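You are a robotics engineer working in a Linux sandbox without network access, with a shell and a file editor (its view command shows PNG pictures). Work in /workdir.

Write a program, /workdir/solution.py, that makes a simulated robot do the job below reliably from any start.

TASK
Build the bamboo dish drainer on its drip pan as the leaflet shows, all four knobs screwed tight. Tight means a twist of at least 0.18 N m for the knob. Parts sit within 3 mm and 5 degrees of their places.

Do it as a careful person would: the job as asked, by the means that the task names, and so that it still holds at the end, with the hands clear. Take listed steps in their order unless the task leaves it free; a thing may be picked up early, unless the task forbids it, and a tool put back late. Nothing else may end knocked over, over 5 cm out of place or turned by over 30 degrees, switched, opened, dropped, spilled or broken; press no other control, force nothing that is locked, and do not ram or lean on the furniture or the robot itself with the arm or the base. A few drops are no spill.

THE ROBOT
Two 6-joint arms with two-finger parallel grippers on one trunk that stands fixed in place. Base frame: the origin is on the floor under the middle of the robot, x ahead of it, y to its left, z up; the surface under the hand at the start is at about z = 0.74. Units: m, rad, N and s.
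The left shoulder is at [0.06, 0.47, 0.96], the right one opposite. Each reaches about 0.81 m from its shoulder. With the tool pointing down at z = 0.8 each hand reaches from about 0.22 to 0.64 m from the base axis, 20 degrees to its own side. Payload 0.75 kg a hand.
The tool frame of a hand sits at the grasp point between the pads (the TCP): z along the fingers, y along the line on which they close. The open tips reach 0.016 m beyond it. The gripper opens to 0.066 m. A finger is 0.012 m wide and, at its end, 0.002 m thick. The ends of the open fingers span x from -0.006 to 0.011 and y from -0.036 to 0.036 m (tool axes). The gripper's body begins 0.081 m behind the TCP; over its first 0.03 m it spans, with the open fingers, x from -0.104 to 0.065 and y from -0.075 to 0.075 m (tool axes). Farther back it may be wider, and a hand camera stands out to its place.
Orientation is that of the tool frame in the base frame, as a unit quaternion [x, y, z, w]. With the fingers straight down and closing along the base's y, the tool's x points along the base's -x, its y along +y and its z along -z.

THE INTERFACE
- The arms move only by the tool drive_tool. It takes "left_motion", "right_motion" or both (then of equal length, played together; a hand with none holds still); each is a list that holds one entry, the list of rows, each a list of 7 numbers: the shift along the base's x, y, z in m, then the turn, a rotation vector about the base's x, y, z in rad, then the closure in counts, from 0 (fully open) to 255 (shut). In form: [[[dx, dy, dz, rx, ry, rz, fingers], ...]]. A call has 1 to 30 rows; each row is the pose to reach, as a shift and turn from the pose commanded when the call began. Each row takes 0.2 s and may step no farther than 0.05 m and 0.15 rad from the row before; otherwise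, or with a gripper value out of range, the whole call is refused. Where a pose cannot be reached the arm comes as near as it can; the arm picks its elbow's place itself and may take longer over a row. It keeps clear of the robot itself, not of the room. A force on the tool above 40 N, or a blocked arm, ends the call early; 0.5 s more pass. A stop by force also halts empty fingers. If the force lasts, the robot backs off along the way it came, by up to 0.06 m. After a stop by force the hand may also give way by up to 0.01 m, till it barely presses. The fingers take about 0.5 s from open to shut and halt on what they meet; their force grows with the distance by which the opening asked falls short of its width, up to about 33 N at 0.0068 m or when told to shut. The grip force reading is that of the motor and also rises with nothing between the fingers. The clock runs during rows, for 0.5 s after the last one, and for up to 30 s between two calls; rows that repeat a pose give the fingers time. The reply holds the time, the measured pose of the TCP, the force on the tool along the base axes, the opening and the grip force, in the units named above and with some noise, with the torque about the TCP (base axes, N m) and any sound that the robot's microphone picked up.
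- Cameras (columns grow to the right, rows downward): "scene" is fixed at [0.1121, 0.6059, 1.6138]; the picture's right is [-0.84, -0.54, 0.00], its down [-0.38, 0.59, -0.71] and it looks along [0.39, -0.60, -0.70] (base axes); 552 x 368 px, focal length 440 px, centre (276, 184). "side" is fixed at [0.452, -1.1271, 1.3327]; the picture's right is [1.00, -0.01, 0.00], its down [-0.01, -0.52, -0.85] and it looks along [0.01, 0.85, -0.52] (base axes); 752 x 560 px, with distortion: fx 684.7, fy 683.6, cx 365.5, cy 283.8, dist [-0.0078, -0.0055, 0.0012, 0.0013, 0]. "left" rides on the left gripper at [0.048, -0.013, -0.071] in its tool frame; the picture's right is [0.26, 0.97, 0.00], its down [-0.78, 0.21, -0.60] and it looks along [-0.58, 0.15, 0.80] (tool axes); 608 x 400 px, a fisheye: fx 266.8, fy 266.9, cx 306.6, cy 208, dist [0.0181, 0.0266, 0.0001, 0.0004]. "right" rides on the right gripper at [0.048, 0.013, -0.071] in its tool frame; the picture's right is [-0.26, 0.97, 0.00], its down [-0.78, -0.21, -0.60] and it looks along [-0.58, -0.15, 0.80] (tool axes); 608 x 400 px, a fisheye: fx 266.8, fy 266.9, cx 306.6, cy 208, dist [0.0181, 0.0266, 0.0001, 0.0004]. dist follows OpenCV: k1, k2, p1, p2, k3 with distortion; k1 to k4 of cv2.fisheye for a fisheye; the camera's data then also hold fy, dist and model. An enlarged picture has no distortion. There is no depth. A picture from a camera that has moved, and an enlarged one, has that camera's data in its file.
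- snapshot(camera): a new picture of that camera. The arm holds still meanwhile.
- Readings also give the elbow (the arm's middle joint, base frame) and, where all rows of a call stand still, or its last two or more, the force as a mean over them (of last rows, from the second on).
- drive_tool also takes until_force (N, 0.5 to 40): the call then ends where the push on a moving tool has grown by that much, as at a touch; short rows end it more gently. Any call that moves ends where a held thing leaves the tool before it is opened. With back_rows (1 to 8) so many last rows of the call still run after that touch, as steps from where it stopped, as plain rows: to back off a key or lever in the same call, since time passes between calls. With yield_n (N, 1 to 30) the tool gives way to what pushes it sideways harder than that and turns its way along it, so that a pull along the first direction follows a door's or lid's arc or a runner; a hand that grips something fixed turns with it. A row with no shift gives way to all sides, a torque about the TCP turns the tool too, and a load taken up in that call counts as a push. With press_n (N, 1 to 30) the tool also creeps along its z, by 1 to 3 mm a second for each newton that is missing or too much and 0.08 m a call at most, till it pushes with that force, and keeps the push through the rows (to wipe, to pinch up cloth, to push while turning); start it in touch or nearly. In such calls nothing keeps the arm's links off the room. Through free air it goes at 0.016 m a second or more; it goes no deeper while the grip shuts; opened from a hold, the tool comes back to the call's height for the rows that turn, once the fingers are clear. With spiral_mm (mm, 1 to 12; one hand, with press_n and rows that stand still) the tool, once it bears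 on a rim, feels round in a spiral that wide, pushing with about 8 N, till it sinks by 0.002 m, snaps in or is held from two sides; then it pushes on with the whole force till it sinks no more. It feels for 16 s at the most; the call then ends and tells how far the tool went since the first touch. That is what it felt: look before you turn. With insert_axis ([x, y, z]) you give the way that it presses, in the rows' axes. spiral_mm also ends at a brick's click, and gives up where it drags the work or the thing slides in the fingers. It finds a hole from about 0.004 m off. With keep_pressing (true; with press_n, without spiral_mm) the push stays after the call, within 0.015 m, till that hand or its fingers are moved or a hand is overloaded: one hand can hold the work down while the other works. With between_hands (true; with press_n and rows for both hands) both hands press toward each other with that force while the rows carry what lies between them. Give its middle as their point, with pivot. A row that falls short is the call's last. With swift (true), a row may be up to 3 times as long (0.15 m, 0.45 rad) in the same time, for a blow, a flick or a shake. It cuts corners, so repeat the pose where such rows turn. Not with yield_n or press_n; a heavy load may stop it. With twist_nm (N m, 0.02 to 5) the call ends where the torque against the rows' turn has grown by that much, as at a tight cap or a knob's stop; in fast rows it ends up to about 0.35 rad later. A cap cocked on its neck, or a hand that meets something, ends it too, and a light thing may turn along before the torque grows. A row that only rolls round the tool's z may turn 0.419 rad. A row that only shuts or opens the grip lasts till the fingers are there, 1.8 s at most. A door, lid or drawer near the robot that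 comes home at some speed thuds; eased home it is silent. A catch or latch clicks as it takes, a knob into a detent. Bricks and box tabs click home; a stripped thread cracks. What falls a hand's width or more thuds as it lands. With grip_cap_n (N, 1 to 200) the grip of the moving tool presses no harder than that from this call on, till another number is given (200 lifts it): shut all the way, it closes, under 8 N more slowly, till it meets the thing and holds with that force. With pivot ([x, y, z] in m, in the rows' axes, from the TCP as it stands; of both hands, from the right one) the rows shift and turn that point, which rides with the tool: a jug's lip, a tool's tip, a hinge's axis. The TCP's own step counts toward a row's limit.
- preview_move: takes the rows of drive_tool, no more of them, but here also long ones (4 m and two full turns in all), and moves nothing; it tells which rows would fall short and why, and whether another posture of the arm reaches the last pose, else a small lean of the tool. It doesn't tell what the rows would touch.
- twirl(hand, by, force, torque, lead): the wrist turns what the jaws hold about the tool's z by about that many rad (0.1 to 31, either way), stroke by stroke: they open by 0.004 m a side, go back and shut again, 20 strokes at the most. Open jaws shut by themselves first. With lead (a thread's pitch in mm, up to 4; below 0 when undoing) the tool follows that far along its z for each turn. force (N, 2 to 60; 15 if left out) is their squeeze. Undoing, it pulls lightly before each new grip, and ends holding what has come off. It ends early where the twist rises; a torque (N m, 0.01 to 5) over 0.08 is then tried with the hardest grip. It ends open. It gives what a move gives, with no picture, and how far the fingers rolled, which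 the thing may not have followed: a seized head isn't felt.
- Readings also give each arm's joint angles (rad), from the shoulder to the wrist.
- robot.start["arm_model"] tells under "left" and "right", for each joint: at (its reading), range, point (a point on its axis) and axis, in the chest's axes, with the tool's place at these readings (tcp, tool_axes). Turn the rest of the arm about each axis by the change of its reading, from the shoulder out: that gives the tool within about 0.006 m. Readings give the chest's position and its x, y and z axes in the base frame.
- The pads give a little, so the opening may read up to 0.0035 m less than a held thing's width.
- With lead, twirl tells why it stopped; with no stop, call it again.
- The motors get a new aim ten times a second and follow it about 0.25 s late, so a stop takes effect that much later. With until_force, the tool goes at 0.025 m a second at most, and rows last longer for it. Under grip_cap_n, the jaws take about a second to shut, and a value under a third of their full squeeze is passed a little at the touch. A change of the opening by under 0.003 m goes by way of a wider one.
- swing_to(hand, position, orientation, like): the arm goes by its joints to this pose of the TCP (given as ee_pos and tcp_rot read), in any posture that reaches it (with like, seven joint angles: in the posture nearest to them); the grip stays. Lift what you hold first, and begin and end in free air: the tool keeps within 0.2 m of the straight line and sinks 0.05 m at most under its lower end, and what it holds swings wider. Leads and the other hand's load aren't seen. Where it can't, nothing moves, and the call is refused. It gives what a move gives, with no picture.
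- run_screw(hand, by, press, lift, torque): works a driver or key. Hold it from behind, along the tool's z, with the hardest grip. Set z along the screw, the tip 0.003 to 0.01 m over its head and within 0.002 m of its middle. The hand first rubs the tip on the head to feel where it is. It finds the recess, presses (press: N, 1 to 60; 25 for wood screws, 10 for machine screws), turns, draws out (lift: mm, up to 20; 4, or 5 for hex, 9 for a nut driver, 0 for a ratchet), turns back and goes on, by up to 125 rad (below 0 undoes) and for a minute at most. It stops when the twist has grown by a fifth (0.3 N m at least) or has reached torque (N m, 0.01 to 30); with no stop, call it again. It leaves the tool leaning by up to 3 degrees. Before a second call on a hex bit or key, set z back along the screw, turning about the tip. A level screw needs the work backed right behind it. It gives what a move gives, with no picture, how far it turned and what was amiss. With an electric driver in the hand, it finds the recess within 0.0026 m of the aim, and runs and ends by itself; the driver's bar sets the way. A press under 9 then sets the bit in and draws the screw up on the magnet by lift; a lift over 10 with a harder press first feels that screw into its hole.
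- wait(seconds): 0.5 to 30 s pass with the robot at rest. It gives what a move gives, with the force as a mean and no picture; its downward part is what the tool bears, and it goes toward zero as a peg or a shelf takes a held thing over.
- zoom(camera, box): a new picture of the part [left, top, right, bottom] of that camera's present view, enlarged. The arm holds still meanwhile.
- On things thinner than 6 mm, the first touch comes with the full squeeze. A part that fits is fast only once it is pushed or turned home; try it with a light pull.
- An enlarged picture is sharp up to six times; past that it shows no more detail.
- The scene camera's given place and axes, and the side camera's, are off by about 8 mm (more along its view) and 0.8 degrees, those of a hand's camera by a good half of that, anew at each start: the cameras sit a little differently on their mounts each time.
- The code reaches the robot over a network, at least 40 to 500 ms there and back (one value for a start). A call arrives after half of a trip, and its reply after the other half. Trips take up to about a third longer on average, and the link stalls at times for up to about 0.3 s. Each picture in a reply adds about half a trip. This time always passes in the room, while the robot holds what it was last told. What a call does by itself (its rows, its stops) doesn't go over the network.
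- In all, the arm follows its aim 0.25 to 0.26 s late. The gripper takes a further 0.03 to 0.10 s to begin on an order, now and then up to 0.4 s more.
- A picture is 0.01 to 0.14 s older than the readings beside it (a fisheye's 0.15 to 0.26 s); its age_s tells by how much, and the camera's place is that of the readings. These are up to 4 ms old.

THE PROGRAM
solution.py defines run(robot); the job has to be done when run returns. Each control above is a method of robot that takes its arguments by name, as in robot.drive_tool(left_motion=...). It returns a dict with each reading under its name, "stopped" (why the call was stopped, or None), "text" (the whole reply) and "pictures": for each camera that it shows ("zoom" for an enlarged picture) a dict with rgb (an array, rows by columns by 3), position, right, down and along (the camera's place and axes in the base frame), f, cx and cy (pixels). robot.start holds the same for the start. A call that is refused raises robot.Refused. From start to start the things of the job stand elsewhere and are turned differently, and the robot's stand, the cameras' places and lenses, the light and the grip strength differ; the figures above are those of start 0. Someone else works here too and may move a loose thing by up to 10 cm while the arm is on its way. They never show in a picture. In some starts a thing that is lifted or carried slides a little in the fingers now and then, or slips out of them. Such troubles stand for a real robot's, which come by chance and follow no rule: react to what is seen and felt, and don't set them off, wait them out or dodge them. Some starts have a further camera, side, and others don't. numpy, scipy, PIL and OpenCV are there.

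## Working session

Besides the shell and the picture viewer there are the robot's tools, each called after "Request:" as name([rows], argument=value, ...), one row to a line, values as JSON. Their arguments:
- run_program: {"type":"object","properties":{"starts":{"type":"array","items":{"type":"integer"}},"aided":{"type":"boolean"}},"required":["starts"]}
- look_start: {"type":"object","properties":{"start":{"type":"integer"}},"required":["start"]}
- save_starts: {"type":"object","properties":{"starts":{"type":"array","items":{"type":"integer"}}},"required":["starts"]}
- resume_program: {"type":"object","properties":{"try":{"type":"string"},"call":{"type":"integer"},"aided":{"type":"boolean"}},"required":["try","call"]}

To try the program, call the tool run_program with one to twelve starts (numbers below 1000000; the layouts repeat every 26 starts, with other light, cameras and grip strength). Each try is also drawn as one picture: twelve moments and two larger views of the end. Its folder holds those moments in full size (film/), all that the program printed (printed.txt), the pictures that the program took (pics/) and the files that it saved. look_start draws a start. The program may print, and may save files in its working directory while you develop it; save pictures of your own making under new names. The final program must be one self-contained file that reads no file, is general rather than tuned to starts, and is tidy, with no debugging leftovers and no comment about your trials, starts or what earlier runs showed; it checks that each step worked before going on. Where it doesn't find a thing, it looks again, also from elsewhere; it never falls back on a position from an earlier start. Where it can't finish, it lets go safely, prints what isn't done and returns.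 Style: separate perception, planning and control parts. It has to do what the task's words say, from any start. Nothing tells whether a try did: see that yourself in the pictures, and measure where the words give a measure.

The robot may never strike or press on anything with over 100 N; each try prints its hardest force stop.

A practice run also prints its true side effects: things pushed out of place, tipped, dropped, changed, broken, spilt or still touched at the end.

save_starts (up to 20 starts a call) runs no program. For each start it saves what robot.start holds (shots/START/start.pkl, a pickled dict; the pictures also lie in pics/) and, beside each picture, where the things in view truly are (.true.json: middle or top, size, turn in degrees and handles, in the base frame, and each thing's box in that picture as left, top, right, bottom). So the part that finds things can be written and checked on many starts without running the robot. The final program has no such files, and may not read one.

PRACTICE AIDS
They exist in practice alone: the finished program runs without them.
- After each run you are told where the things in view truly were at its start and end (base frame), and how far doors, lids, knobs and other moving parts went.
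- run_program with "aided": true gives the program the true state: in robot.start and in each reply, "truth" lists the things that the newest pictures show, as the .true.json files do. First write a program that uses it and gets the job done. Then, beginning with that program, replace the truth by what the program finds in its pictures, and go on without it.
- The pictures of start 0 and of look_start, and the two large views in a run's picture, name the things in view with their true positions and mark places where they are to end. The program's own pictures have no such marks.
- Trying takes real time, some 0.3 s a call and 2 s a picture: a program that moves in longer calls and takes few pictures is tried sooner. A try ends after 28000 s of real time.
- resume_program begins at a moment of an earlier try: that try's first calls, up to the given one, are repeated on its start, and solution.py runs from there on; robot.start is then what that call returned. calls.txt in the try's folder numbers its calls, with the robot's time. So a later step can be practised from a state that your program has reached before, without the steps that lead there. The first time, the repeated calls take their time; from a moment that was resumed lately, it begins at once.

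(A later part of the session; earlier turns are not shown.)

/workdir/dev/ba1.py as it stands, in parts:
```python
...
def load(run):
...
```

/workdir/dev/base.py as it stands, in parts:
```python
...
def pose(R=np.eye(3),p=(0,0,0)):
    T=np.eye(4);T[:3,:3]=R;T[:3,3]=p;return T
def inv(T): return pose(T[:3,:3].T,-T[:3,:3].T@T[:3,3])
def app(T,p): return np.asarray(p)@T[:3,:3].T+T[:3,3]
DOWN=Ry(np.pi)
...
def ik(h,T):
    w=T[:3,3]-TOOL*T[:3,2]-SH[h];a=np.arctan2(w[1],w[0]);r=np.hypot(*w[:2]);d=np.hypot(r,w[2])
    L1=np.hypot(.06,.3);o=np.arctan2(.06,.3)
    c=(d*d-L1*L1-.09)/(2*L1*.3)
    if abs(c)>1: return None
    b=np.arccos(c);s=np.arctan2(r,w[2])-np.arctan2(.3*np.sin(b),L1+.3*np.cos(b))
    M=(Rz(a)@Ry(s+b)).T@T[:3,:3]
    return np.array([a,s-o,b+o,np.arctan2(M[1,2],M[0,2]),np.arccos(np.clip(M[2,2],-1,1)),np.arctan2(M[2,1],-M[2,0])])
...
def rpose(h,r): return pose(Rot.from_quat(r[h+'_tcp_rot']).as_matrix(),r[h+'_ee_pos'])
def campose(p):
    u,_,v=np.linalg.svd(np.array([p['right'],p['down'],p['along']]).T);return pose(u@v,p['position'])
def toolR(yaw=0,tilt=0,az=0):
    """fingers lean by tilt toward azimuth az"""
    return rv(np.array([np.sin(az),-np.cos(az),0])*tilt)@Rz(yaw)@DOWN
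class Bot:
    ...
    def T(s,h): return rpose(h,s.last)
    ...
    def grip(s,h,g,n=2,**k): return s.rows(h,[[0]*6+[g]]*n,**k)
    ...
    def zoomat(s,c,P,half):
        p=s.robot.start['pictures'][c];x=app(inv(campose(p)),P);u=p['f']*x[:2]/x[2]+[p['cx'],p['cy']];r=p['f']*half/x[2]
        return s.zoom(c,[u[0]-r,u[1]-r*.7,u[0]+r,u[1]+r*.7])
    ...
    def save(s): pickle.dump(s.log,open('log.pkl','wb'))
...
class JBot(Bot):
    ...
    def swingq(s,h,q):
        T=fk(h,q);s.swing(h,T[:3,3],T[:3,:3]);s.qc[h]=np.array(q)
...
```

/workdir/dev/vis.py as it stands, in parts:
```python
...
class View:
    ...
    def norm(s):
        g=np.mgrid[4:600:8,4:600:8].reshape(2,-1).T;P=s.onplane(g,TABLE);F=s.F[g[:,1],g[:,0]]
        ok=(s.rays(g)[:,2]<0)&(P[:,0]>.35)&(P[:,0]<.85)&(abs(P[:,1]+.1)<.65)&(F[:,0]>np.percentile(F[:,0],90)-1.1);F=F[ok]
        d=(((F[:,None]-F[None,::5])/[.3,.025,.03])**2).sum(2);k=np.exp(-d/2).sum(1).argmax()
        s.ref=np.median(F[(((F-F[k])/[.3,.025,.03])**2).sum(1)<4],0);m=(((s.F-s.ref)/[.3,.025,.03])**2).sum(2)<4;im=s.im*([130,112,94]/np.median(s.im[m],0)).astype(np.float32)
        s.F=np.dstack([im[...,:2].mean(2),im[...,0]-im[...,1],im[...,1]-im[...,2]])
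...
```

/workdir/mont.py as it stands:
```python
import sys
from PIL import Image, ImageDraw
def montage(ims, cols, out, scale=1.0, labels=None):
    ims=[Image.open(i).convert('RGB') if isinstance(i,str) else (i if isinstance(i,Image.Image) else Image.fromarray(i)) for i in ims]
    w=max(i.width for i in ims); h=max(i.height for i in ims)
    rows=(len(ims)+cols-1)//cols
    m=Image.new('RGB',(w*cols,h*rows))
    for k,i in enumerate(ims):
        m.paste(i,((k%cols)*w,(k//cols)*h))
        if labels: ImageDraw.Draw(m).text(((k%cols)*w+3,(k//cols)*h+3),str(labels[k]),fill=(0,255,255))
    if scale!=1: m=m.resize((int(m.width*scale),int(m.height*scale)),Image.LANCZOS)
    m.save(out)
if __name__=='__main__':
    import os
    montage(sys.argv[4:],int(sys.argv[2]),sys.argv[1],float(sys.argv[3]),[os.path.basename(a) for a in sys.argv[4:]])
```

View /workdir/pics/m1.png

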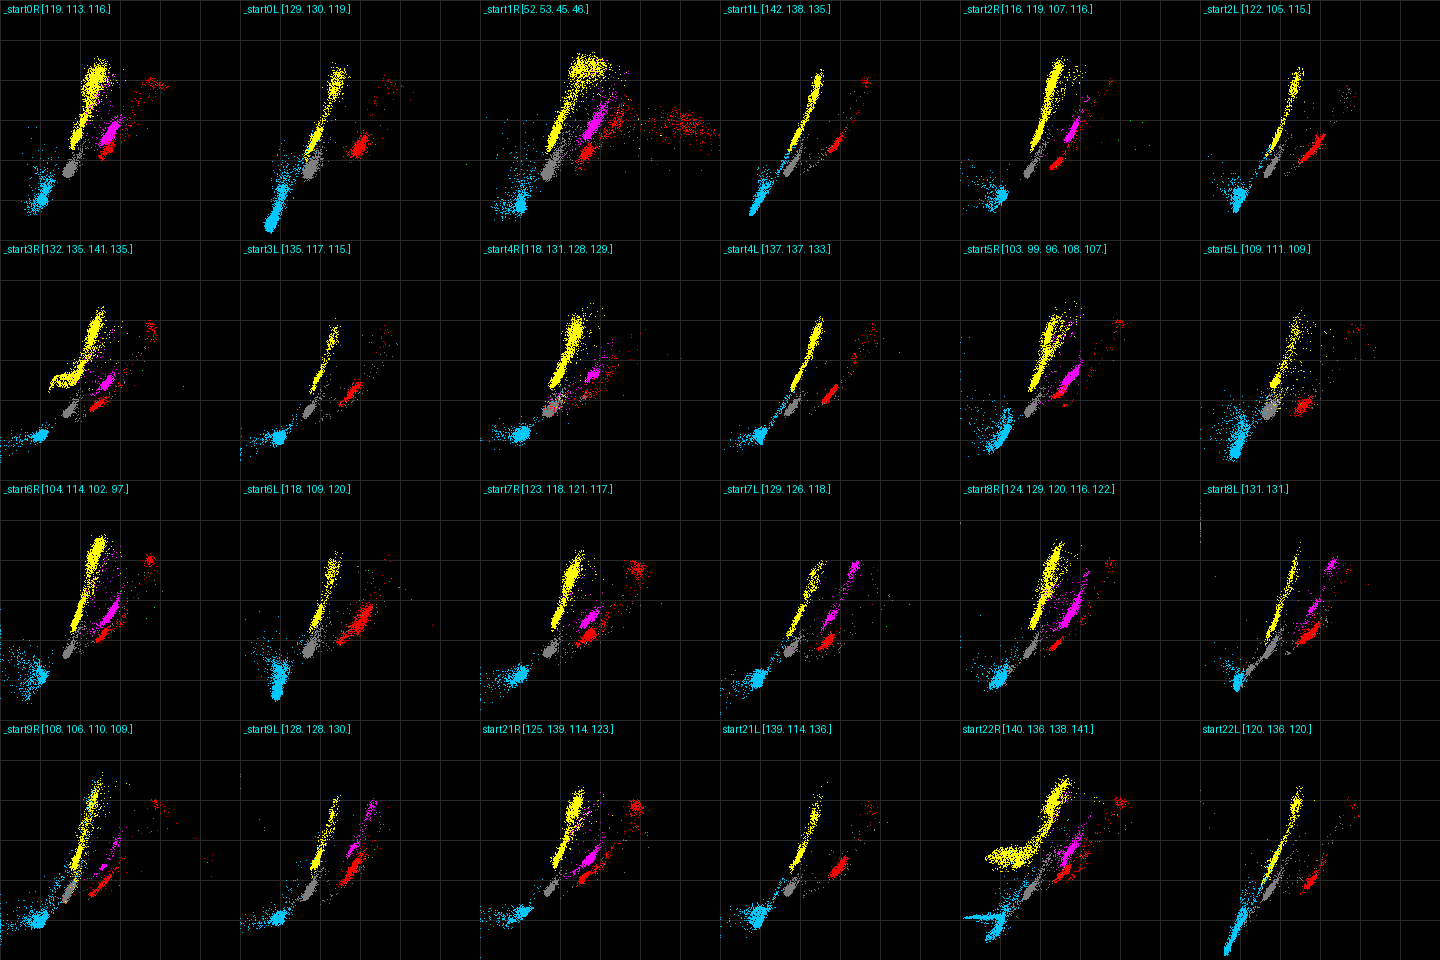

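```bash
cd /workdir; export OMP_NUM_THREADS=1; python3 - <<'E'
import pickle,numpy as np,cv2,glob
from PIL import Image
from scipy.cluster.vq import kmeans2
np.set_printoptions(precision=2,suppress=True,linewidth=150)
D=pickle.load(open('/tmp/c1.pkl','rb'))+pickle.load(open('/tmp/c2.pkl','rb'))
F=np.vstack([d[3] for d in D]);m=np.concatenate([d[4] for d in D])
for c,n in enumerate(['table','bamboo','rail','knob','block','steel','hole']):
    X=F[m==c]
    if len(X)<50: continue
    X=X[np.random.permutation(len(X))[:20000]];mu,l=kmeans2(X/[30,7,7],4,minit='++',seed=1)
    for k in range(4): print(n,round((l==k).mean(),2),np.median(X[l==k],0).round(),X[l==k].std(0).round())
for d in D[:14]: print(d[0][-7:],d[1],d[2])
for f in sorted(glob.glob('runs/007_start0/pics/*_zoom.png')):
    im=np.array(Image.open(f).convert('RGB')).reshape(-1,3);print(f[-12:],np.median(im,0),im.mean(0).round())
im=np.array(Image.open('runs/007_start0/pics/010_zoom.png')).astype(float)
for x,y in((270,340),(260,420),(390,400),(500,400)): print(im[y-3:y+3,x-3:x+3,:3].mean((0,1)))
im=np.array(Image.open('runs/007_start0/pics/018_zoom.png')).astype(float)
for x,y in((290,180),(290,245),(290,290),(320,450),(520,540),(450,490)): print(im[y-3:y+3,x-3:x+3,:3].mean((0,1)))
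E
cat > solution.py <<'E'
import sys; sys.path.insert(0,'/workdir/dev')
from base import *
def run(robot):
    b=JBot(robot);h='right'
    b.swingq('left',ik('left',pose(DOWN,[.33,.6,1.0])))
    for yaw,g in((0,0),(np.pi/2,0),(np.pi/2,215),(-np.pi/2,215)):
        b.swingq(h,ik(h,pose(toolR(yaw,.6,np.pi/2),[.45,-.5,1.0]) if 0 else pose(toolR(yaw,.45,-np.pi/2),[.45,-.5,.95])));b.grip(h,g);b.zoomat('side',app(b.T(h),[0,0,-.1]),.21)
    b.save()
E
```

```text
table 0.13 [79. 15. 16.] [17.  4.  4.]
table 0.37 [113.  17.  17.] [8. 2. 2.]
table 0.5 [131.  19.  18.] [7. 1. 1.]
table 0.0 [92. 24. 52.] [54. 23.  7.]
bamboo 0.22 [98. 27. 53.] [16.  4.  4.]
bamboo 0.35 [203.  38.  65.] [20.  3.  4.]
bamboo 0.19 [178.  32.  58.] [21.  9.  5.]
bamboo 0.24 [74. 21. 46.] [14.  3.  8.]
rail 0.52 [124.  41.  26.] [12.  3.  3.]
rail 0.04 [32. 23. 14.] [35.  6.  4.]
rail 0.34 [116.  46.  33.] [12.  3.  4.]
rail 0.1 [48. 30. 28.] [12.  4.  4.]
block 0.39 [161.  56.  52.] [13.  3.  4.]
block 0.08 [93. 38. 37.] [22.  9. 11.]
block 0.48 [135.  50.  46.] [15.  3.  4.]
block 0.04 [131.  38.  64.] [28.  3.  5.]
steel 0.23 [165.  -4. -10.] [24.  4.  6.]
steel 0.18 [97. -0.  2.] [28.  4.  5.]
steel 0.58 [176.   2.   1.] [22.  3.  4.]
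steel 0.0 [71. 20. 42.] [12.  2. 11.]
hole 0.34 [26. 21. 12.] [13.  2.  3.]
hole 0.31 [17. 13.  8.] [6. 3. 3.]
hole 0.17 [108.  34.  23.] [13.  6.  4.]
hole 0.19 [63. 28. 18.] [15.  3.  3.]
_start0 0 [4.78 0.15 0.19]
_start0 1 [4.73 0.15 0.19]
_start0 3 [4.76 0.14 0.19]
_start0 8 [4.86 0.17 0.25]
_start0 9 [4.87 0.17 0.25]
_start0 11 [4.78 0.17 0.26]
_start1 0 [3.95 0.19 0.3 ]
_start1 1 [3.97 0.19 0.31]
_start1 3 [3.8  0.19 0.32]
_start1 4 [3.82 0.19 0.32]
_start1 8 [4.96 0.16 0.21]
_start1 9 [4.93 0.17 0.22]
_start1 11 [4.9  0.17 0.22]
_start2 0 [4.75 0.09 0.2 ]
003_zoom.png [118. 101.  81.] [117. 100.  77.]
004_zoom.png [119. 102.  81.] [125. 105.  75.]
008_zoom.png [102.  84.  68.] [87. 74. 59.]
009_zoom.png [111.  88.  70.] [105.  85.  65.]
010_zoom.png [116. 100.  82.] [106.  90.  73.]
014_zoom.png [137. 112.  83.] [115.  94.  66.]
017_zoom.png [125. 106.  78.] [119. 101.  65.]
018_zoom.png [128. 106.  81.] [117.  93.  64.]
021_zoom.png [140. 124. 103.] [130. 115.  96.]
022_zoom.png [125. 102.  77.] [125. 104.  75.]
023_zoom.png [109.  96.  77.] [105.  96.  81.]
027_zoom.png [113.  98.  73.] [105.  95.  78.]
028_zoom.png [131. 129. 126.] [129. 121. 110.]
[86.64 66.69 51.11]
[64.56 41.33 26.64]
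[54.03 29.36  7.11]
[117.   100.25  81.53]
[34.94 16.42  1.17]
[58.75 35.53 14.61]
[77.86 50.36 34.75]
[138.19 116.67  90.64]
[138.67 101.    78.28]
[77.06 46.47 11.22]
```

Request:
run_program(starts=[0], aided=true)

```text
start 0: the program ran to its end; ended at 18 s after 13 calls; force stops 0; side effects: none; picture: runs/011_start0/film.png
truly, at the start (base frame, m): drip pan middle [0.656, -0.14, 0.753], turned -90.0 degrees; end frame middle [0.61, -0.385, 0.75], turned -97.0 degrees; end frame middle [0.614, -0.557, 0.75], turned -108.0 degrees; slat middle [0.574, 0.032, 0.748], turned 2.0 degrees; slat middle [0.618, 0.072, 0.748], turned 1.0 degrees; slat middle [0.512, 0.115, 0.748], turned -2.0 degrees; slat middle [0.606, 0.154, 0.748], turned 0.0 degrees; slat middle [0.683, 0.239, 0.748], turned -7.0 degrees; four-peg rail middle [0.732, 0.346, 0.747], turned 166.0 degrees; long peg middle [0.45, -0.345, 0.803], turned -89.0 degrees; long peg middle [0.451, -0.387, 0.803], turned -89.0 degrees; long peg middle [0.451, -0.429, 0.803], turned -89.0 degrees; long peg middle [0.451, -0.471, 0.803], turned -89.0 degrees; three-peg rail middle [0.45, -0.154, 0.747], turned -95.0 degrees; short peg middle [0.408, -0.367, 0.786], turned -89.0 degrees; short peg middle [0.409, -0.409, 0.786], turned -89.0 degrees
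truly, at the end (base frame, m): drip pan middle [0.656, -0.14, 0.753], turned -90.0 degrees; end frame middle [0.61, -0.385, 0.75], turned -97.0 degrees; end frame middle [0.614, -0.557, 0.75], turned -108.0 degrees; slat middle [0.574, 0.032, 0.748], turned 2.0 degrees; slat middle [0.618, 0.072, 0.748], turned 1.0 degrees; slat middle [0.512, 0.115, 0.748], turned -2.0 degrees; slat middle [0.606, 0.154, 0.748], turned 0.0 degrees; slat middle [0.683, 0.239, 0.748], turned -7.0 degrees; four-peg rail middle [0.732, 0.346, 0.747], turned 166.0 degrees; long peg middle [0.45, -0.345, 0.803], turned -89.0 degrees; long peg middle [0.451, -0.387, 0.803], turned -89.0 degrees; long peg middle [0.451, -0.429, 0.803], turned -89.0 degrees; long peg middle [0.451, -0.471, 0.803], turned -89.0 degrees; three-peg rail middle [0.45, -0.154, 0.747], turned -95.0 degrees; short peg middle [0.408, -0.367, 0.786], turned -89.0 degrees; short peg middle [0.409, -0.409, 0.786], turned -89.0 degrees
```

```bash
cd /workdir; cat > dev/hand1.py <<'E'
import sys;sys.path[:0]=['/workdir/dev','/workdir']
from base import *
from mont import montage
log=pickle.load(open('runs/011_start0/log.pkl','rb'));ims=[]
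for n,k,r in log:
    if 'time' in r: last=r
    if n=='zoom':
        p=r['pictures']['zoom'];T=rpose('right',last);C=campose(p);g=np.mgrid[-.3:.05:.0005,-.17:.17:.0005];z=g[0];x=g[1]
        P=np.dstack([x,0*x,z]) if not ims else np.dstack([0*x,x,z])
        X=app(inv(C)@T,P);u=(p['f']*X[...,:2]/X[...,2:]+[p['cx'],p['cy']]).astype(np.float32)
        im=(255*(cv2.remap(p['rgb'],u[...,0],u[...,1],1)/255)**.55).astype(np.uint8)
        im[::40,::3]=(255,0,0);im[::3,20::40]=(255,0,0);im[600]=(0,255,0);im[:,340]=(0,255,0);ims.append(im)
montage(ims[:3],3,'pics/m1.png',.9)
E
python3 dev/hand1.py
```

```text
(no output)
```

View /workdir/pics/m1.png

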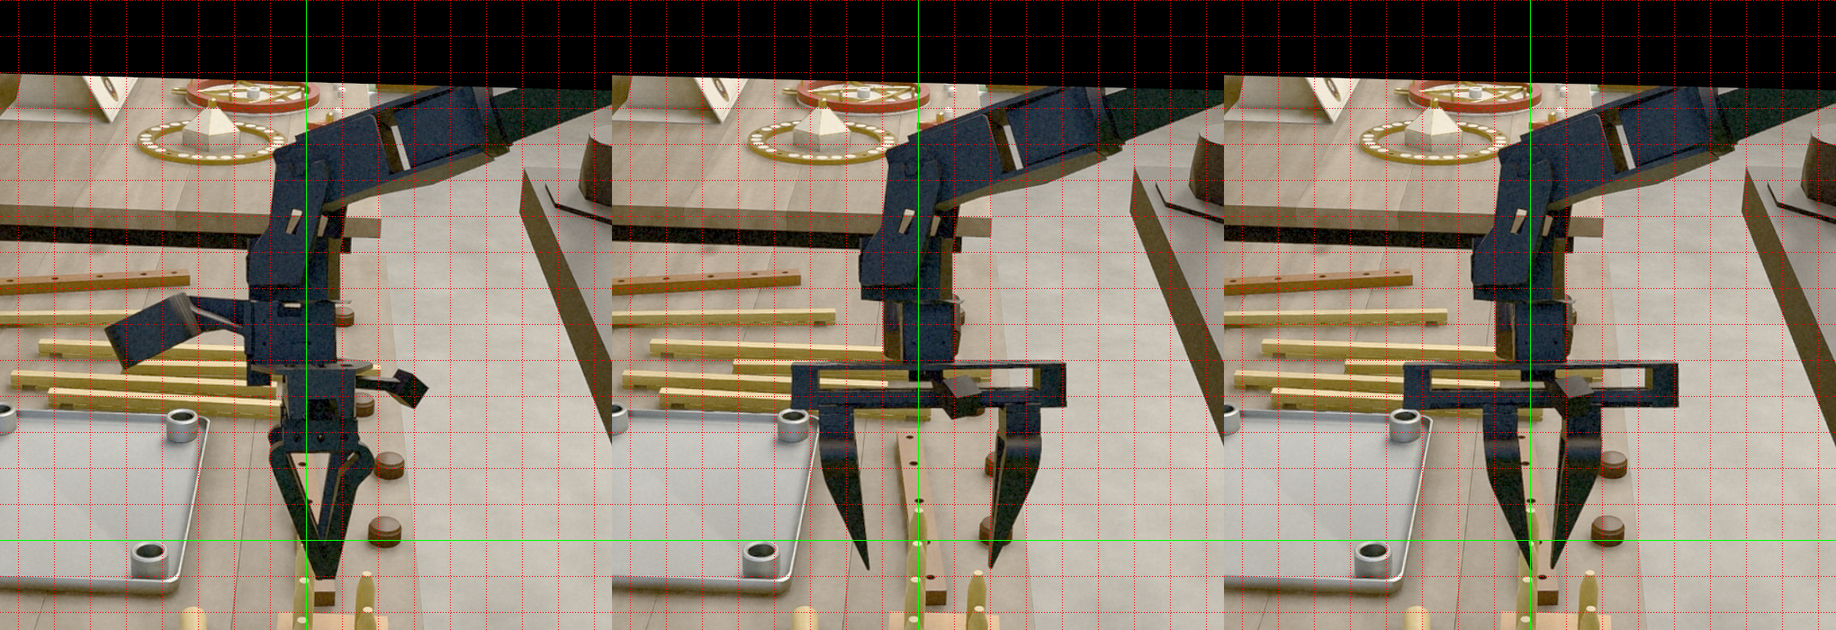

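```bash
cd /workdir; mkdir -p src; cat > src/a_geometry.py <<'E'
"""Builds the bamboo dish drainer on its drip pan with a two-armed robot.

The file has these parts: geometry, the kit, the robot's kinematics, perception
(pictures to poses), planning (poses to grasps and places), control (the arms) and the job.
Lengths are in metres, angles in radians, poses are 4 x 4 matrices.
"""
import itertools
from dataclasses import dataclass, field

import cv2
import numpy as np
from scipy.spatial import ConvexHull
from scipy.spatial.transform import Rotation

# ======================================================================================
# Geometry
# ======================================================================================

X, Y, Z = np.eye(3)
MM = 0.001
TABLE = 0.74


def rotation(vector):
    return Rotation.from_rotvec(vector).as_matrix()


def rotation_vector(matrix):
    return Rotation.from_matrix(matrix).as_rotvec()


def length(vectors):
    return np.linalg.norm(vectors, axis=-1)


def unit(vectors):
    return vectors / np.maximum(length(vectors), 1e-12)[..., None]


def wrap(angle, period=2 * np.pi):
    return (angle + period / 2) % period - period / 2


def pose(axes=np.eye(3), place=(0.0, 0.0, 0.0)):
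    """One pose, or a stack of poses where the arguments are stacks."""
    axes, place = np.asarray(axes), np.asarray(place)
    result = np.zeros(np.broadcast_shapes(axes.shape[:-2], place.shape[:-1]) + (4, 4))
    result[..., :3, :3], result[..., :3, 3], result[..., 3, 3] = axes, place, 1.0
    return result


def shift(vector):
    return pose(place=vector)


def turn(axis, angle):
    return pose(rotation(np.multiply.outer(angle, axis)))


def inverse(frame):
    back = np.swapaxes(frame[..., :3, :3], -1, -2)
    return pose(back, -(back @ frame[..., :3, 3:])[..., 0])


def transform(frame, points):
    """Points under one pose; a list of points under a stack of poses gives a stack of lists."""
    moved = np.asarray(points) @ np.swapaxes(frame[..., :3, :3], -1, -2)
    return moved + (frame[:3, 3] if frame.ndim == 2 else frame[..., None, :3, 3])


def small_pose(twist):
    return pose(rotation(twist[3:]), twist[:3])


def difference(goal, start):
    """The shift and the rotation vector, in base axes, that lead from start to goal."""
    return np.r_[goal[:3, 3] - start[:3, 3], rotation_vector(goal[:3, :3] @ start[:3, :3].T)]


def displaced(frame, step):
    return pose(rotation(step[3:]) @ frame[:3, :3], frame[:3, 3] + step[:3])


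def adjoint(frame):
    """Carries a twist (shift, turn) from a frame's own axes to its parent's."""
    axes = frame[:3, :3]
    result = np.zeros((6, 6))
    result[:3, :3] = result[3:, 3:] = axes
    x, y, z = frame[:3, 3]
    result[:3, 3:] = np.array([[0, -z, y], [z, 0, -x], [-y, x, 0]]) @ axes
    return result


def heading(frame):
    return np.arctan2(frame[..., 1, 0], frame[..., 0, 0])


def flat_pose(x, y, yaw, z=TABLE):
    x, y, yaw, z = np.broadcast_arrays(x, y, yaw, z)
    axes = rotation(np.outer(yaw.ravel(), Z)).reshape(yaw.shape + (3, 3))
    return pose(axes, np.stack([x, y, z], -1))


def aligning(source, target):
    """The least rotation that turns one direction into another."""
    return Rotation.align_vectors([target], [source])[0].as_matrix()


class Solid:
    """A convex solid of one material, given by its corners in millimetres."""

    def __init__(self, corners, material):
        self.corners = np.array(corners, float) * MM
        self.material = material
        self.low, self.high = self.corners.min(0), self.corners.max(0)
        self.middle = self.corners.mean(0)
        self.radius = length(self.corners - self.middle).max()
        hull = ConvexHull(self.corners)
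        planes = hull.equations
        face, corner = np.nonzero(hull.neighbors > np.arange(len(planes))[:, None])
        other = hull.neighbors[face, corner]
        sharp = (planes[face, :3] * planes[other, :3]).sum(1) < 1 - 1e-7
        ends = [hull.simplices[face, (corner + k) % 3] for k in (1, 2)]
        self.edges = self.corners[np.stack(ends, 1)[sharp]]
        self.edge_planes = np.stack([planes[face], planes[other]], 1)[sharp]
        self.planes = planes[np.unique(planes.round(6), axis=0, return_index=True)[1]]


def box(xs, ys, zs):
    return list(itertools.product(xs, ys, zs))


def lathe(profile, x=0.0, y=0.0, sides=24):
    """Corners of a round solid with the given (radius, height) profile."""
    swell = 2 / (1 + np.cos(np.pi / sides))
    return [(x + swell * r * np.cos(a), y + swell * r * np.sin(a), z)
            for r, z in profile for a in np.arange(sides) * 2 * np.pi / sides]


def rounded_rectangle(half_x, half_y, radius, z):
    return [(sx * (half_x - radius + radius * np.cos(a)), sy * (half_y - radius + radius * np.sin(a)), z)
            for sx in (-1, 1) for sy in (-1, 1) for a in np.linspace(0, np.pi / 2, 5)]
E
cat > src/b_kit.py <<'E'
# ======================================================================================
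# The kit. A part's frame lies under its middle, x along its length, z up as built.
# ======================================================================================

SOCKET_X, SOCKET_Y = 115.0, 85.0
PAN_FLOOR = 2.0
POST_TOP, STUD_TOP, BAR_TOP = 87.5, 113.0, 45.0
SLAT_PITCH, SLAT_NOTCH = 30.0, 5.0
RAIL_TOP, TENON = 14.0, 13.0
LONG_PEG_HOLES = (-78.0, -26.0, 26.0, 78.0)
SHORT_PEG_HOLES = (-65.0, 0.0, 65.0)


class Kind:
    """A kind of part: its solids, and the rolls about its x axis in which it can lie."""

    def __init__(self, name, solids, rolls=(0,), is_round=False):
        self.name, self.solids, self.is_round = name, solids, is_round
        self.material = solids[0].material
        self.corners = np.vstack([solid.corners for solid in solids])
        self.low, self.high = self.corners.min(0), self.corners.max(0)
        self.middle = (self.low + self.high) / 2
        self.bounds = np.array(box(*zip(self.low, self.high)))
        self.rests = []
        for roll in rolls:
            rolled = turn(X, np.radians(roll)) @ shift(-self.middle)
            self.rests.append(shift(-Z * transform(rolled, self.corners)[:, 2].min()) @ rolled)


def pan_solids():
    tray = rounded_rectangle(129, 99, 2, 0) + rounded_rectangle(139.2, 109.2, 13, 12.7)
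    return [Solid(tray, "steel")] + [
        Solid(lathe([(15, 3), (15, 24.5), (13.5, 26)], x, y), "steel")
        for x in (-SOCKET_X, SOCKET_X) for y in (-SOCKET_Y, SOCKET_Y)]


def frame_solids():
    solids = [Solid(box((-76, 76), (-6, 6), (31.5, BAR_TOP)), "bamboo")]
    for x in (-SOCKET_Y, SOCKET_Y):
        solids.append(Solid(lathe([(9, 0), (10, 1), (10, POST_TOP)], x), "bamboo"))
        solids.append(Solid(lathe([(2.75, POST_TOP), (2.75, STUD_TOP - 1), (1.8, STUD_TOP)], x, sides=12), "bamboo"))
    for k in range(-3, 3):
        low, high = max(k * SLAT_PITCH + 6.6, -76), min((k + 1) * SLAT_PITCH - 6.6, 76)
        tooth = box((low, high), (-6, 6), (BAR_TOP, 50.8)) + box((low + 1.5, high - 1.5), (-5, 5), (52.3,))
        solids.append(Solid(tooth, "bamboo"))
    return solids


def slat_solids():
    spans = ((-133, -121.6), (-108.4, 108.4), (121.6, 133))
    return [Solid(box((-133, 133), (-6, 6), (SLAT_NOTCH, 15.3)) + box((-132.3, 132.3), (-5.3, 5.3), (16,)), "bamboo")] + [
        Solid(box((low, high), (-6, 6), (1.5, SLAT_NOTCH)) + box((low + 1.5, high - 1.5), (-5, 5), (0,)), "bamboo")
        for low, high in spans]


def rail_solids(peg_holes):
    holes = [(x, 4.0) for x in peg_holes] + [(-SOCKET_X, 3.4), (SOCKET_X, 3.4)]
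    return [Solid(box((-133, 133), (-11, 11), (0, RAIL_TOP)), "rail")] + [
        Solid(lathe([(r, -0.02), (r, RAIL_TOP + 0.02)], x, sides=16), "hole") for x, r in holes]


def peg_solids(height):
    return [Solid(lathe([(6.5, TENON), (6.5, height - 12), (3, height)]), "bamboo"),
            Solid(lathe([(3, 0), (3.9, 1), (3.9, TENON)], sides=16), "bamboo")]


PAN = Kind("drip pan", pan_solids())
BLOCK = Kind("peg block", [Solid(box((-85, 85), (-40, 40), (0, 20)), "block")])
FRAME = Kind("end frame", frame_solids(), (90,))
SLAT = Kind("slat", slat_solids(), (0, 90, 180))
LONG_RAIL = Kind("four-peg rail", rail_solids(LONG_PEG_HOLES), (0, 90))
SHORT_RAIL = Kind("three-peg rail", rail_solids(SHORT_PEG_HOLES), (0, 90))
KNOB = Kind("knob", [Solid(lathe([(14, 0), (14, 16), (12, 19)]), "knob")], (0, 90), is_round=True)
LONG_PEG = Kind("long peg", peg_solids(113), (90,), is_round=True)
SHORT_PEG = Kind("short peg", peg_solids(78), (90,), is_round=True)
RAILS, PEGS = (LONG_RAIL, SHORT_RAIL), (LONG_PEG, SHORT_PEG)

LOOSE_KINDS = [PAN, BLOCK, LONG_RAIL, SHORT_RAIL] + 2 * [FRAME] + 5 * [SLAT] + 4 * [KNOB]
PEGS_IN_BLOCK = ([(LONG_PEG, shift(np.array([x, 21, 7]) * MM)) for x in (-63, -21, 21, 63)]
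                 + [(SHORT_PEG, shift(np.array([x, -21, 7]) * MM)) for x in (-42, 0, 42)])
E
cat > src/c_kinematics.py <<'E'
# ======================================================================================
# The robot's kinematics
# ======================================================================================

UPPER_ARM, FOREARM, WRIST_TO_TOOL = np.array([0.06, 0.0, 0.3]), 0.3, 0.1997
FINGER_TIP, FINGER_MIDDLE, FULL_OPENING = 0.016, 0.0025, 0.066
JOINT_LOW = np.array([-2.0, -1.2, 0.5, -1.9, 0.3, -2.9])
JOINT_HIGH = np.array([2.0, 1.17, 2.7, 1.9, 2.1, 2.9])
CAMERA_MOUNTS = {
    "left": pose(rotation([-0.5438, -0.4183, 1.2639]), [0.0479, -0.0127, -0.0715]),
    "right": pose(rotation([-0.4479, -0.5825, 1.7596]), [0.0480, 0.0127, -0.0708]),
}
FINGER = Solid(box((-2, 7), (0, 2), (16,)) + box((-25, 30), (3, 24), (-42,)) + box((-17, 22), (4, 25), (-75,)), "robot")
HAND = [Solid(corners, "robot") for corners in (
    box((-20, 22), (-75, 75), (-97, -74)), box((20, 65), (-24, 24), (-96, -73)),
    box((-118, -40), (-25, 25), (-138, -95)), box((-40, 25), (-27, 27), (-222, -86)))]
LINK = Solid(box((-28, 28), (-32, 32), (-20, 320)), "robot")


class Linkage:
    """An arm's geometry, with the errors of its readings as far as they have been learnt.

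    The errors are six joint offsets, a twist of the shoulder and a twist of the camera's mount.
    """

    SPREAD = np.r_[0.015, 0.02, 0.02, 0.04, 0.04, 0.06, [0.004] * 3, 0.004, 0.004, 1e-4, [0.005] * 3, [0.006] * 3]

    def __init__(self, name, shoulder):
        self.name, self.shoulder = name, np.array(shoulder)
        self.side = np.sign(shoulder[1])
        self.errors = np.zeros(18)
        self.slots = None
        self.joints, self.gap = np.zeros(6), FULL_OPENING

    @staticmethod
    def chain(base, joints):
        """The frames of the six joints and of the tool."""
        turns = rotation(np.array([Z, Y, Y, Z, Y, Z, Z]) * np.r_[joints, 0][:, None])
        links = pose(turns, [0 * Z, 0 * Z, UPPER_ARM, FOREARM * Z, 0 * Z, 0 * Z, WRIST_TO_TOOL * Z])
        return np.array(list(itertools.accumulate(links, np.matmul, initial=base))[1:])

    @staticmethod
    def axes(frames):
        return frames[np.arange(6), :3, [2, 1, 1, 2, 1, 2]]

    @staticmethod
    def angles(base, tools):
        """Joint angles, elbow up, for a tool pose or a stack of them; beyond reach the elbow is straight."""
        local = inverse(base) @ tools
        wrist = local[..., :3, 3] - WRIST_TO_TOOL * local[..., :3, 2]
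        upper, crook = length(UPPER_ARM), np.arctan2(UPPER_ARM[0], UPPER_ARM[2])
        bend = np.arccos(np.clip((length(wrist) ** 2 - upper ** 2 - FOREARM ** 2) / (2 * upper * FOREARM), -1, 1))
        waist = np.arctan2(wrist[..., 1], wrist[..., 0])
        lean = (np.arctan2(length(wrist[..., :2]), wrist[..., 2])
                - np.arctan2(FOREARM * np.sin(bend), upper + FOREARM * np.cos(bend)))
        cw, sw, cp, sp = np.cos(waist), np.sin(waist), np.cos(lean + bend), np.sin(lean + bend)
        forearm = np.stack([cw * cp, sw * cp, -sp, -sw, cw, 0 * cw, cw * sp, sw * sp, cp], -1)
        m = forearm.reshape(waist.shape + (3, 3)) @ local[..., :3, :3]
        return np.stack([waist, lean - crook, bend + crook, np.arctan2(m[..., 1, 2], m[..., 0, 2]),
                         np.arccos(np.clip(m[..., 2, 2], -1, 1)), np.arctan2(m[..., 2, 1], -m[..., 2, 0])], -1)

    def read_pose(self, joints):
        """The tool pose as the robot itself reckons it."""
        return self.chain(shift(self.shoulder), joints)[-1]

    def read_joints(self, tool):
        return self.angles(shift(self.shoulder), tool)

    def base(self):
        return shift(self.shoulder) @ small_pose(self.errors[6:12])

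    def mount(self):
        return CAMERA_MOUNTS[self.name] @ small_pose(self.errors[12:])

    def frames(self, joints=None):
        return self.chain(self.base(), (self.joints if joints is None else joints) + self.errors[:6])

    def pose(self, joints=None):
        """The true tool pose."""
        return self.frames(joints)[-1]

    def solve(self, tools):
        """The joint readings at which the tool truly has these poses."""
        return self.angles(self.base(), tools) - self.errors[:6]

    def slack(self, tools):
        """How far the joints stay within their working range; below zero a pose is out of reach."""
        joints = self.solve(tools)
        return np.minimum(joints - JOINT_LOW, JOINT_HIGH - joints).min(-1)

    def jacobian(self, joints):
        frames = self.frames(joints)
        axes = self.axes(frames)
        return np.vstack([np.cross(axes, frames[-1, :3, 3] - frames[:6, :3, 3]).T, axes.T])

    def twists(self, size, joints=None):
        """How the tool moves, as a twist in the base frame, with each of the estimator's unknowns."""
        frames = self.frames(joints)
        axes = self.axes(frames)
        result = np.zeros((6, size))
        result[:, self.slots[:6]] = np.vstack([np.cross(frames[:6, :3, 3], axes).T, axes.T])
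        result[:, self.slots[6:12]] = adjoint(self.base())
        return result

    def solids(self, joints, gap, fingers_only=False):
        """The arm as a list of (solid, pose)."""
        frames = self.frames(joints)
        finger = shift(Y * gap / 2)
        mirror = shift(2 * FINGER_MIDDLE * X) @ turn(Z, np.pi)
        result = [(FINGER, frames[-1] @ finger), (FINGER, frames[-1] @ mirror @ finger)]
        if not fingers_only:
            result += [(solid, frames[-1]) for solid in HAND] + [(LINK, frames[2]), (LINK, frames[1])]
        return result
E
cat > src/d_perception.py <<'E'
# ======================================================================================
# Perception: colours
# ======================================================================================

# Colours are (lightness, red - green, green - blue) in a picture scaled so that the table
# has TABLE_RGB. Each material has a few shades, each followed by its spread.
TABLE_RGB = np.array([130.0, 112.0, 94.0])
PALETTE = {
    "table": [(135, 19, 18, 22, 4, 4), (100, 17, 17, 18, 4, 4), (62, 12, 13, 16, 3.5, 4)],
    "bamboo": [(195, 35, 62, 35, 8, 9), (135, 31, 56, 30, 6, 9), (80, 24, 48, 22, 6, 9), (180, 10, 52, 30, 12, 9)],
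    "rail": [(120, 43, 28, 24, 6, 7), (80, 37, 29, 20, 6, 7), (48, 30, 28, 14, 6, 7)],
    "knob": [(80, 24, 16, 16, 4, 4), (52, 25, 19, 14, 4.5, 6), (28, 19, 15, 10, 4.5, 5)],
    "block": [(148, 53, 49, 25, 6, 7), (80, 40, 48, 20, 5, 7)],
    "steel": [(170, 0, -3, 40, 6, 8), (95, 0, 2, 28, 5, 6)],
    "hole": [(24, 17, 11, 14, 6, 6), (55, 27, 18, 14, 5, 6)],
    "robot": [(14, 1, 3, 14, 4, 6)],
}
MATERIALS = list(PALETTE)
SHADES = np.array([shade for shades in PALETTE.values() for shade in shades], np.float32)
FIRST_SHADES = np.cumsum([0] + [len(shades) for shades in PALETTE.values()])[:-1]
TYPICAL = np.array([(110, 18, 18), (140, 32, 56), (100, 44, 30), (50, 24, 17), (140, 53, 49), (120, 1, 1),
                    (35, 20, 14), (15, 1, 3)], np.float32)
CONTRAST_SCALE = np.array([40, 7, 8], np.float32)
FEATURES = np.array([[0.5, 0.5, 0], [1, -1, 0], [0, 1, -1]])
ROBOT = MATERIALS.index("robot")


def likeness(colours):
    """For a list of colours, how well each material fits, from 0 to 1."""
    weights = SHADES[:, 3:] ** -2
    misfit = (colours ** 2 @ weights.T - 2 * colours @ (SHADES[:, :3] * weights).T
              + (SHADES[:, :3] ** 2 * weights).sum(1))
    return (1 + np.minimum.reduceat(misfit, FIRST_SHADES, axis=1) / 6) ** -4


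def sample(image, pixels):
    """Bilinear samples of an image at a two-dimensional array of pixels."""
    return cv2.remap(image, pixels.astype(np.float32), None, cv2.INTER_LINEAR, borderMode=cv2.BORDER_REPLICATE)


def table_colour(views):
    """The commonest bright colour where these views meet the table's plane."""
    colours = []
    for view in views:
        pixels = np.mgrid[6:view.size[0]:16, 6:view.size[1]:16].reshape(2, -1).T
        camera = view.pose()
        rays = view.rays(pixels, camera)
        points = camera[:3, 3] + rays * (TABLE - camera[2, 3]) / np.minimum(rays[:, 2:], -1e-6)
        pixels = pixels[(abs(points[:, 0] - 0.56) < 0.22) & (abs(points[:, 1]) < 0.6)]
        colours.append(view.rgb[pixels[:, 1], pixels[:, 0]])
    colours = np.vstack(colours)
    keys = np.log(colours + 4) @ FEATURES.T / (0.3, 0.025, 0.03)
    bright = keys[:, 0] > np.percentile(keys[:, 0], 90) - 3.5
    colours, keys = colours[bright], keys[bright]
    seeds = keys[::len(keys) // 200 + 1]
    apart = length(keys - seeds[:, None])
    return np.median(colours[apart[np.exp(-apart ** 2 / 2).sum(1).argmax()] < 2], axis=0)


# ======================================================================================
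# Perception: outlines in one picture
# ======================================================================================

class View:
    """An enlarged, hence undistorted, picture from a hand's camera."""

    PLAY = np.r_[[0.0003] * 3, [0.001] * 3]

    def __init__(self, picture, linkage, other):
        self.linkage, self.gap = linkage, linkage.gap
        self.other, self.other_posture = other, (other.joints.copy(), other.gap)
        left, _, right = np.linalg.svd(np.array([picture["right"], picture["down"], picture["along"]]).T)
        camera = pose(left @ right, picture["position"])
        self.joints = linkage.read_joints(camera @ inverse(CAMERA_MOUNTS[linkage.name]))
        self.focal, self.centre = picture["f"], np.array([picture["cx"], picture["cy"]]) - 0.5
        self.rgb = cv2.GaussianBlur(np.asarray(picture["rgb"], np.float32), (0, 0), 0.7)
        self.size = np.array(self.rgb.shape[1::-1])
        self.colours = None
        self.play = np.zeros(6)

    def balance(self, table_rgb):
        self.colours = cv2.transform(self.rgb, FEATURES * (TABLE_RGB / table_rgb))
        self.rgb = None

    def pose(self):
        return self.linkage.pose(self.joints) @ small_pose(self.play) @ self.linkage.mount()

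    def project(self, points, camera):
        """Pixels and depths of points in the base frame."""
        local = transform(inverse(camera), points)
        return self.focal * local[..., :2] / np.maximum(local[..., 2:], 1e-3) + self.centre, local[..., 2]

    def rays(self, pixels, camera):
        return np.c_[(pixels - self.centre) / self.focal, np.ones(len(pixels))] @ camera[:3, :3].T

    def contains(self, pixels, margin=4):
        return ((pixels > margin) & (pixels < self.size - 1 - margin)).all(-1)

    def robot_solids(self):
        return self.linkage.solids(self.joints, self.gap, True) + self.other.solids(*self.other_posture)


def cast(solids, eye, rays):
    """The depth and the material at which each ray first meets one of the (solid, pose) pairs."""
    depth, material = np.full(len(rays), np.inf), np.zeros(len(rays), int)
    directions = unit(rays)
    for solid, frame in solids:
        towards = transform(frame, solid.middle) - eye
        spare = towards @ towards - solid.radius ** 2
        near = np.flatnonzero(directions @ towards > np.sqrt(spare)) if spare > 0 else np.arange(len(rays))
        if not len(near):
            continue
        normals = solid.planes[:, :3] @ frame[:3, :3].T
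        rate = normals @ rays[near].T + 1e-12
        reach = -(normals @ (eye - frame[:3, 3]) + solid.planes[:, 3])[:, None] / rate
        enter = np.where(rate < 0, reach, -np.inf).max(0)
        hit = (enter > 0) & (enter < np.where(rate > 0, reach, np.inf).min(0)) & (enter < depth[near])
        depth[near[hit]], material[near[hit]] = enter[hit], MATERIALS.index(solid.material)
    return depth, material


def silhouette(solid, eye, spacing):
    """Points on a solid's outline, spacing radians apart as seen from the eye, with outward normals."""
    sides = solid.edge_planes[..., :3] @ eye + solid.edge_planes[..., 3]
    edges = solid.edges[sides[:, 0] * sides[:, 1] < 0]
    first, second = unit(edges[:, 0] - eye), unit(edges[:, 1] - eye)
    spans = length(first - second) / spacing
    ends = np.cumsum(spans)
    marks = np.arange(0.5, spans.sum())
    edge = np.searchsorted(ends, marks)
    share = ((ends[edge] - marks) / spans[edge])[:, None]
    weights = np.stack([share, 1 - share], 1) / length(edges[edge] - eye)[..., None]
    normals = unit(np.cross(first[edge], second[edge]))
    return (edges[edge] * weights).sum(1) / weights.sum(1), -normals * np.sign(normals @ (solid.middle - eye))[:, None]


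class Outline:
    """Points where the outlines of parts should show in a view, and the edges found near them."""

    def __init__(self, view, parts, scenery):
        self.view, self.parts = view, parts
        camera = view.pose()
        eye = camera[:3, 3]
        rows = [np.zeros((0, 8))]
        for index, part in enumerate(parts):
            frame = part.pose()
            pixels, depth = view.project(transform(frame, part.kind.bounds), camera)
            if (depth < 0.02).all() or (pixels.max(0) < 0).any() or (pixels.min(0) > view.size).any():
                continue
            for solid in part.kind.solids:
                spacing = (2.5 if solid.radius < 0.02 else 5.0) / view.focal
                points, normals = silhouette(solid, transform(inverse(frame), eye), spacing)
                tags = np.full((len(points), 2), (index, MATERIALS.index(solid.material)))
                rows.append(np.hstack([points, normals, tags]))
        self.rows = np.vstack(rows)
        self.locate()
        self.keep((self.depth > 0.02) & view.contains(self.pixels))
        probes = np.vstack([self.pixels - 1.5 * self.normals, self.pixels + 2.5 * self.normals])
        depths, materials = cast(scenery + view.robot_solids(), eye, view.rays(probes, camera))
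        (inner_depth, outer_depth), (inner, outer) = depths.reshape(2, -1), materials.reshape(2, -1)
        self.rows = np.c_[self.rows, outer]
        self.keep((inner == self.inside) & (abs(inner_depth - self.depth) < 0.012)
                  & (outer != inner) & (outer != ROBOT) & (outer_depth > self.depth - 0.006))
        self.edges = self.strength = self.hidden = self.matched = None

    def keep(self, chosen):
        self.rows = self.rows[chosen]
        self.locate()

    def locate(self):
        """Projects the points by the present estimate; levers tell how a twist moves them across the outline."""
        camera = self.view.pose()
        self.owner, self.inside = self.rows[:, 6].astype(int), self.rows[:, 7].astype(int)
        frames = np.array([part.pose() for part in self.parts]).reshape(-1, 4, 4)[self.owner]
        points = (frames[:, :3, :3] @ self.rows[:, :3, None])[..., 0] + frames[:, :3, 3]
        self.normals = unit((frames[:, :3, :3] @ self.rows[:, 3:6, None])[..., 0] @ camera[:3, :2])
        self.pixels, self.depth = self.view.project(points, camera)
        slope = ((self.pixels - self.view.centre) * self.normals).sum(1)
        gradient = np.c_[self.normals * self.view.focal, -slope] @ camera[:3, :3].T / self.depth[:, None]
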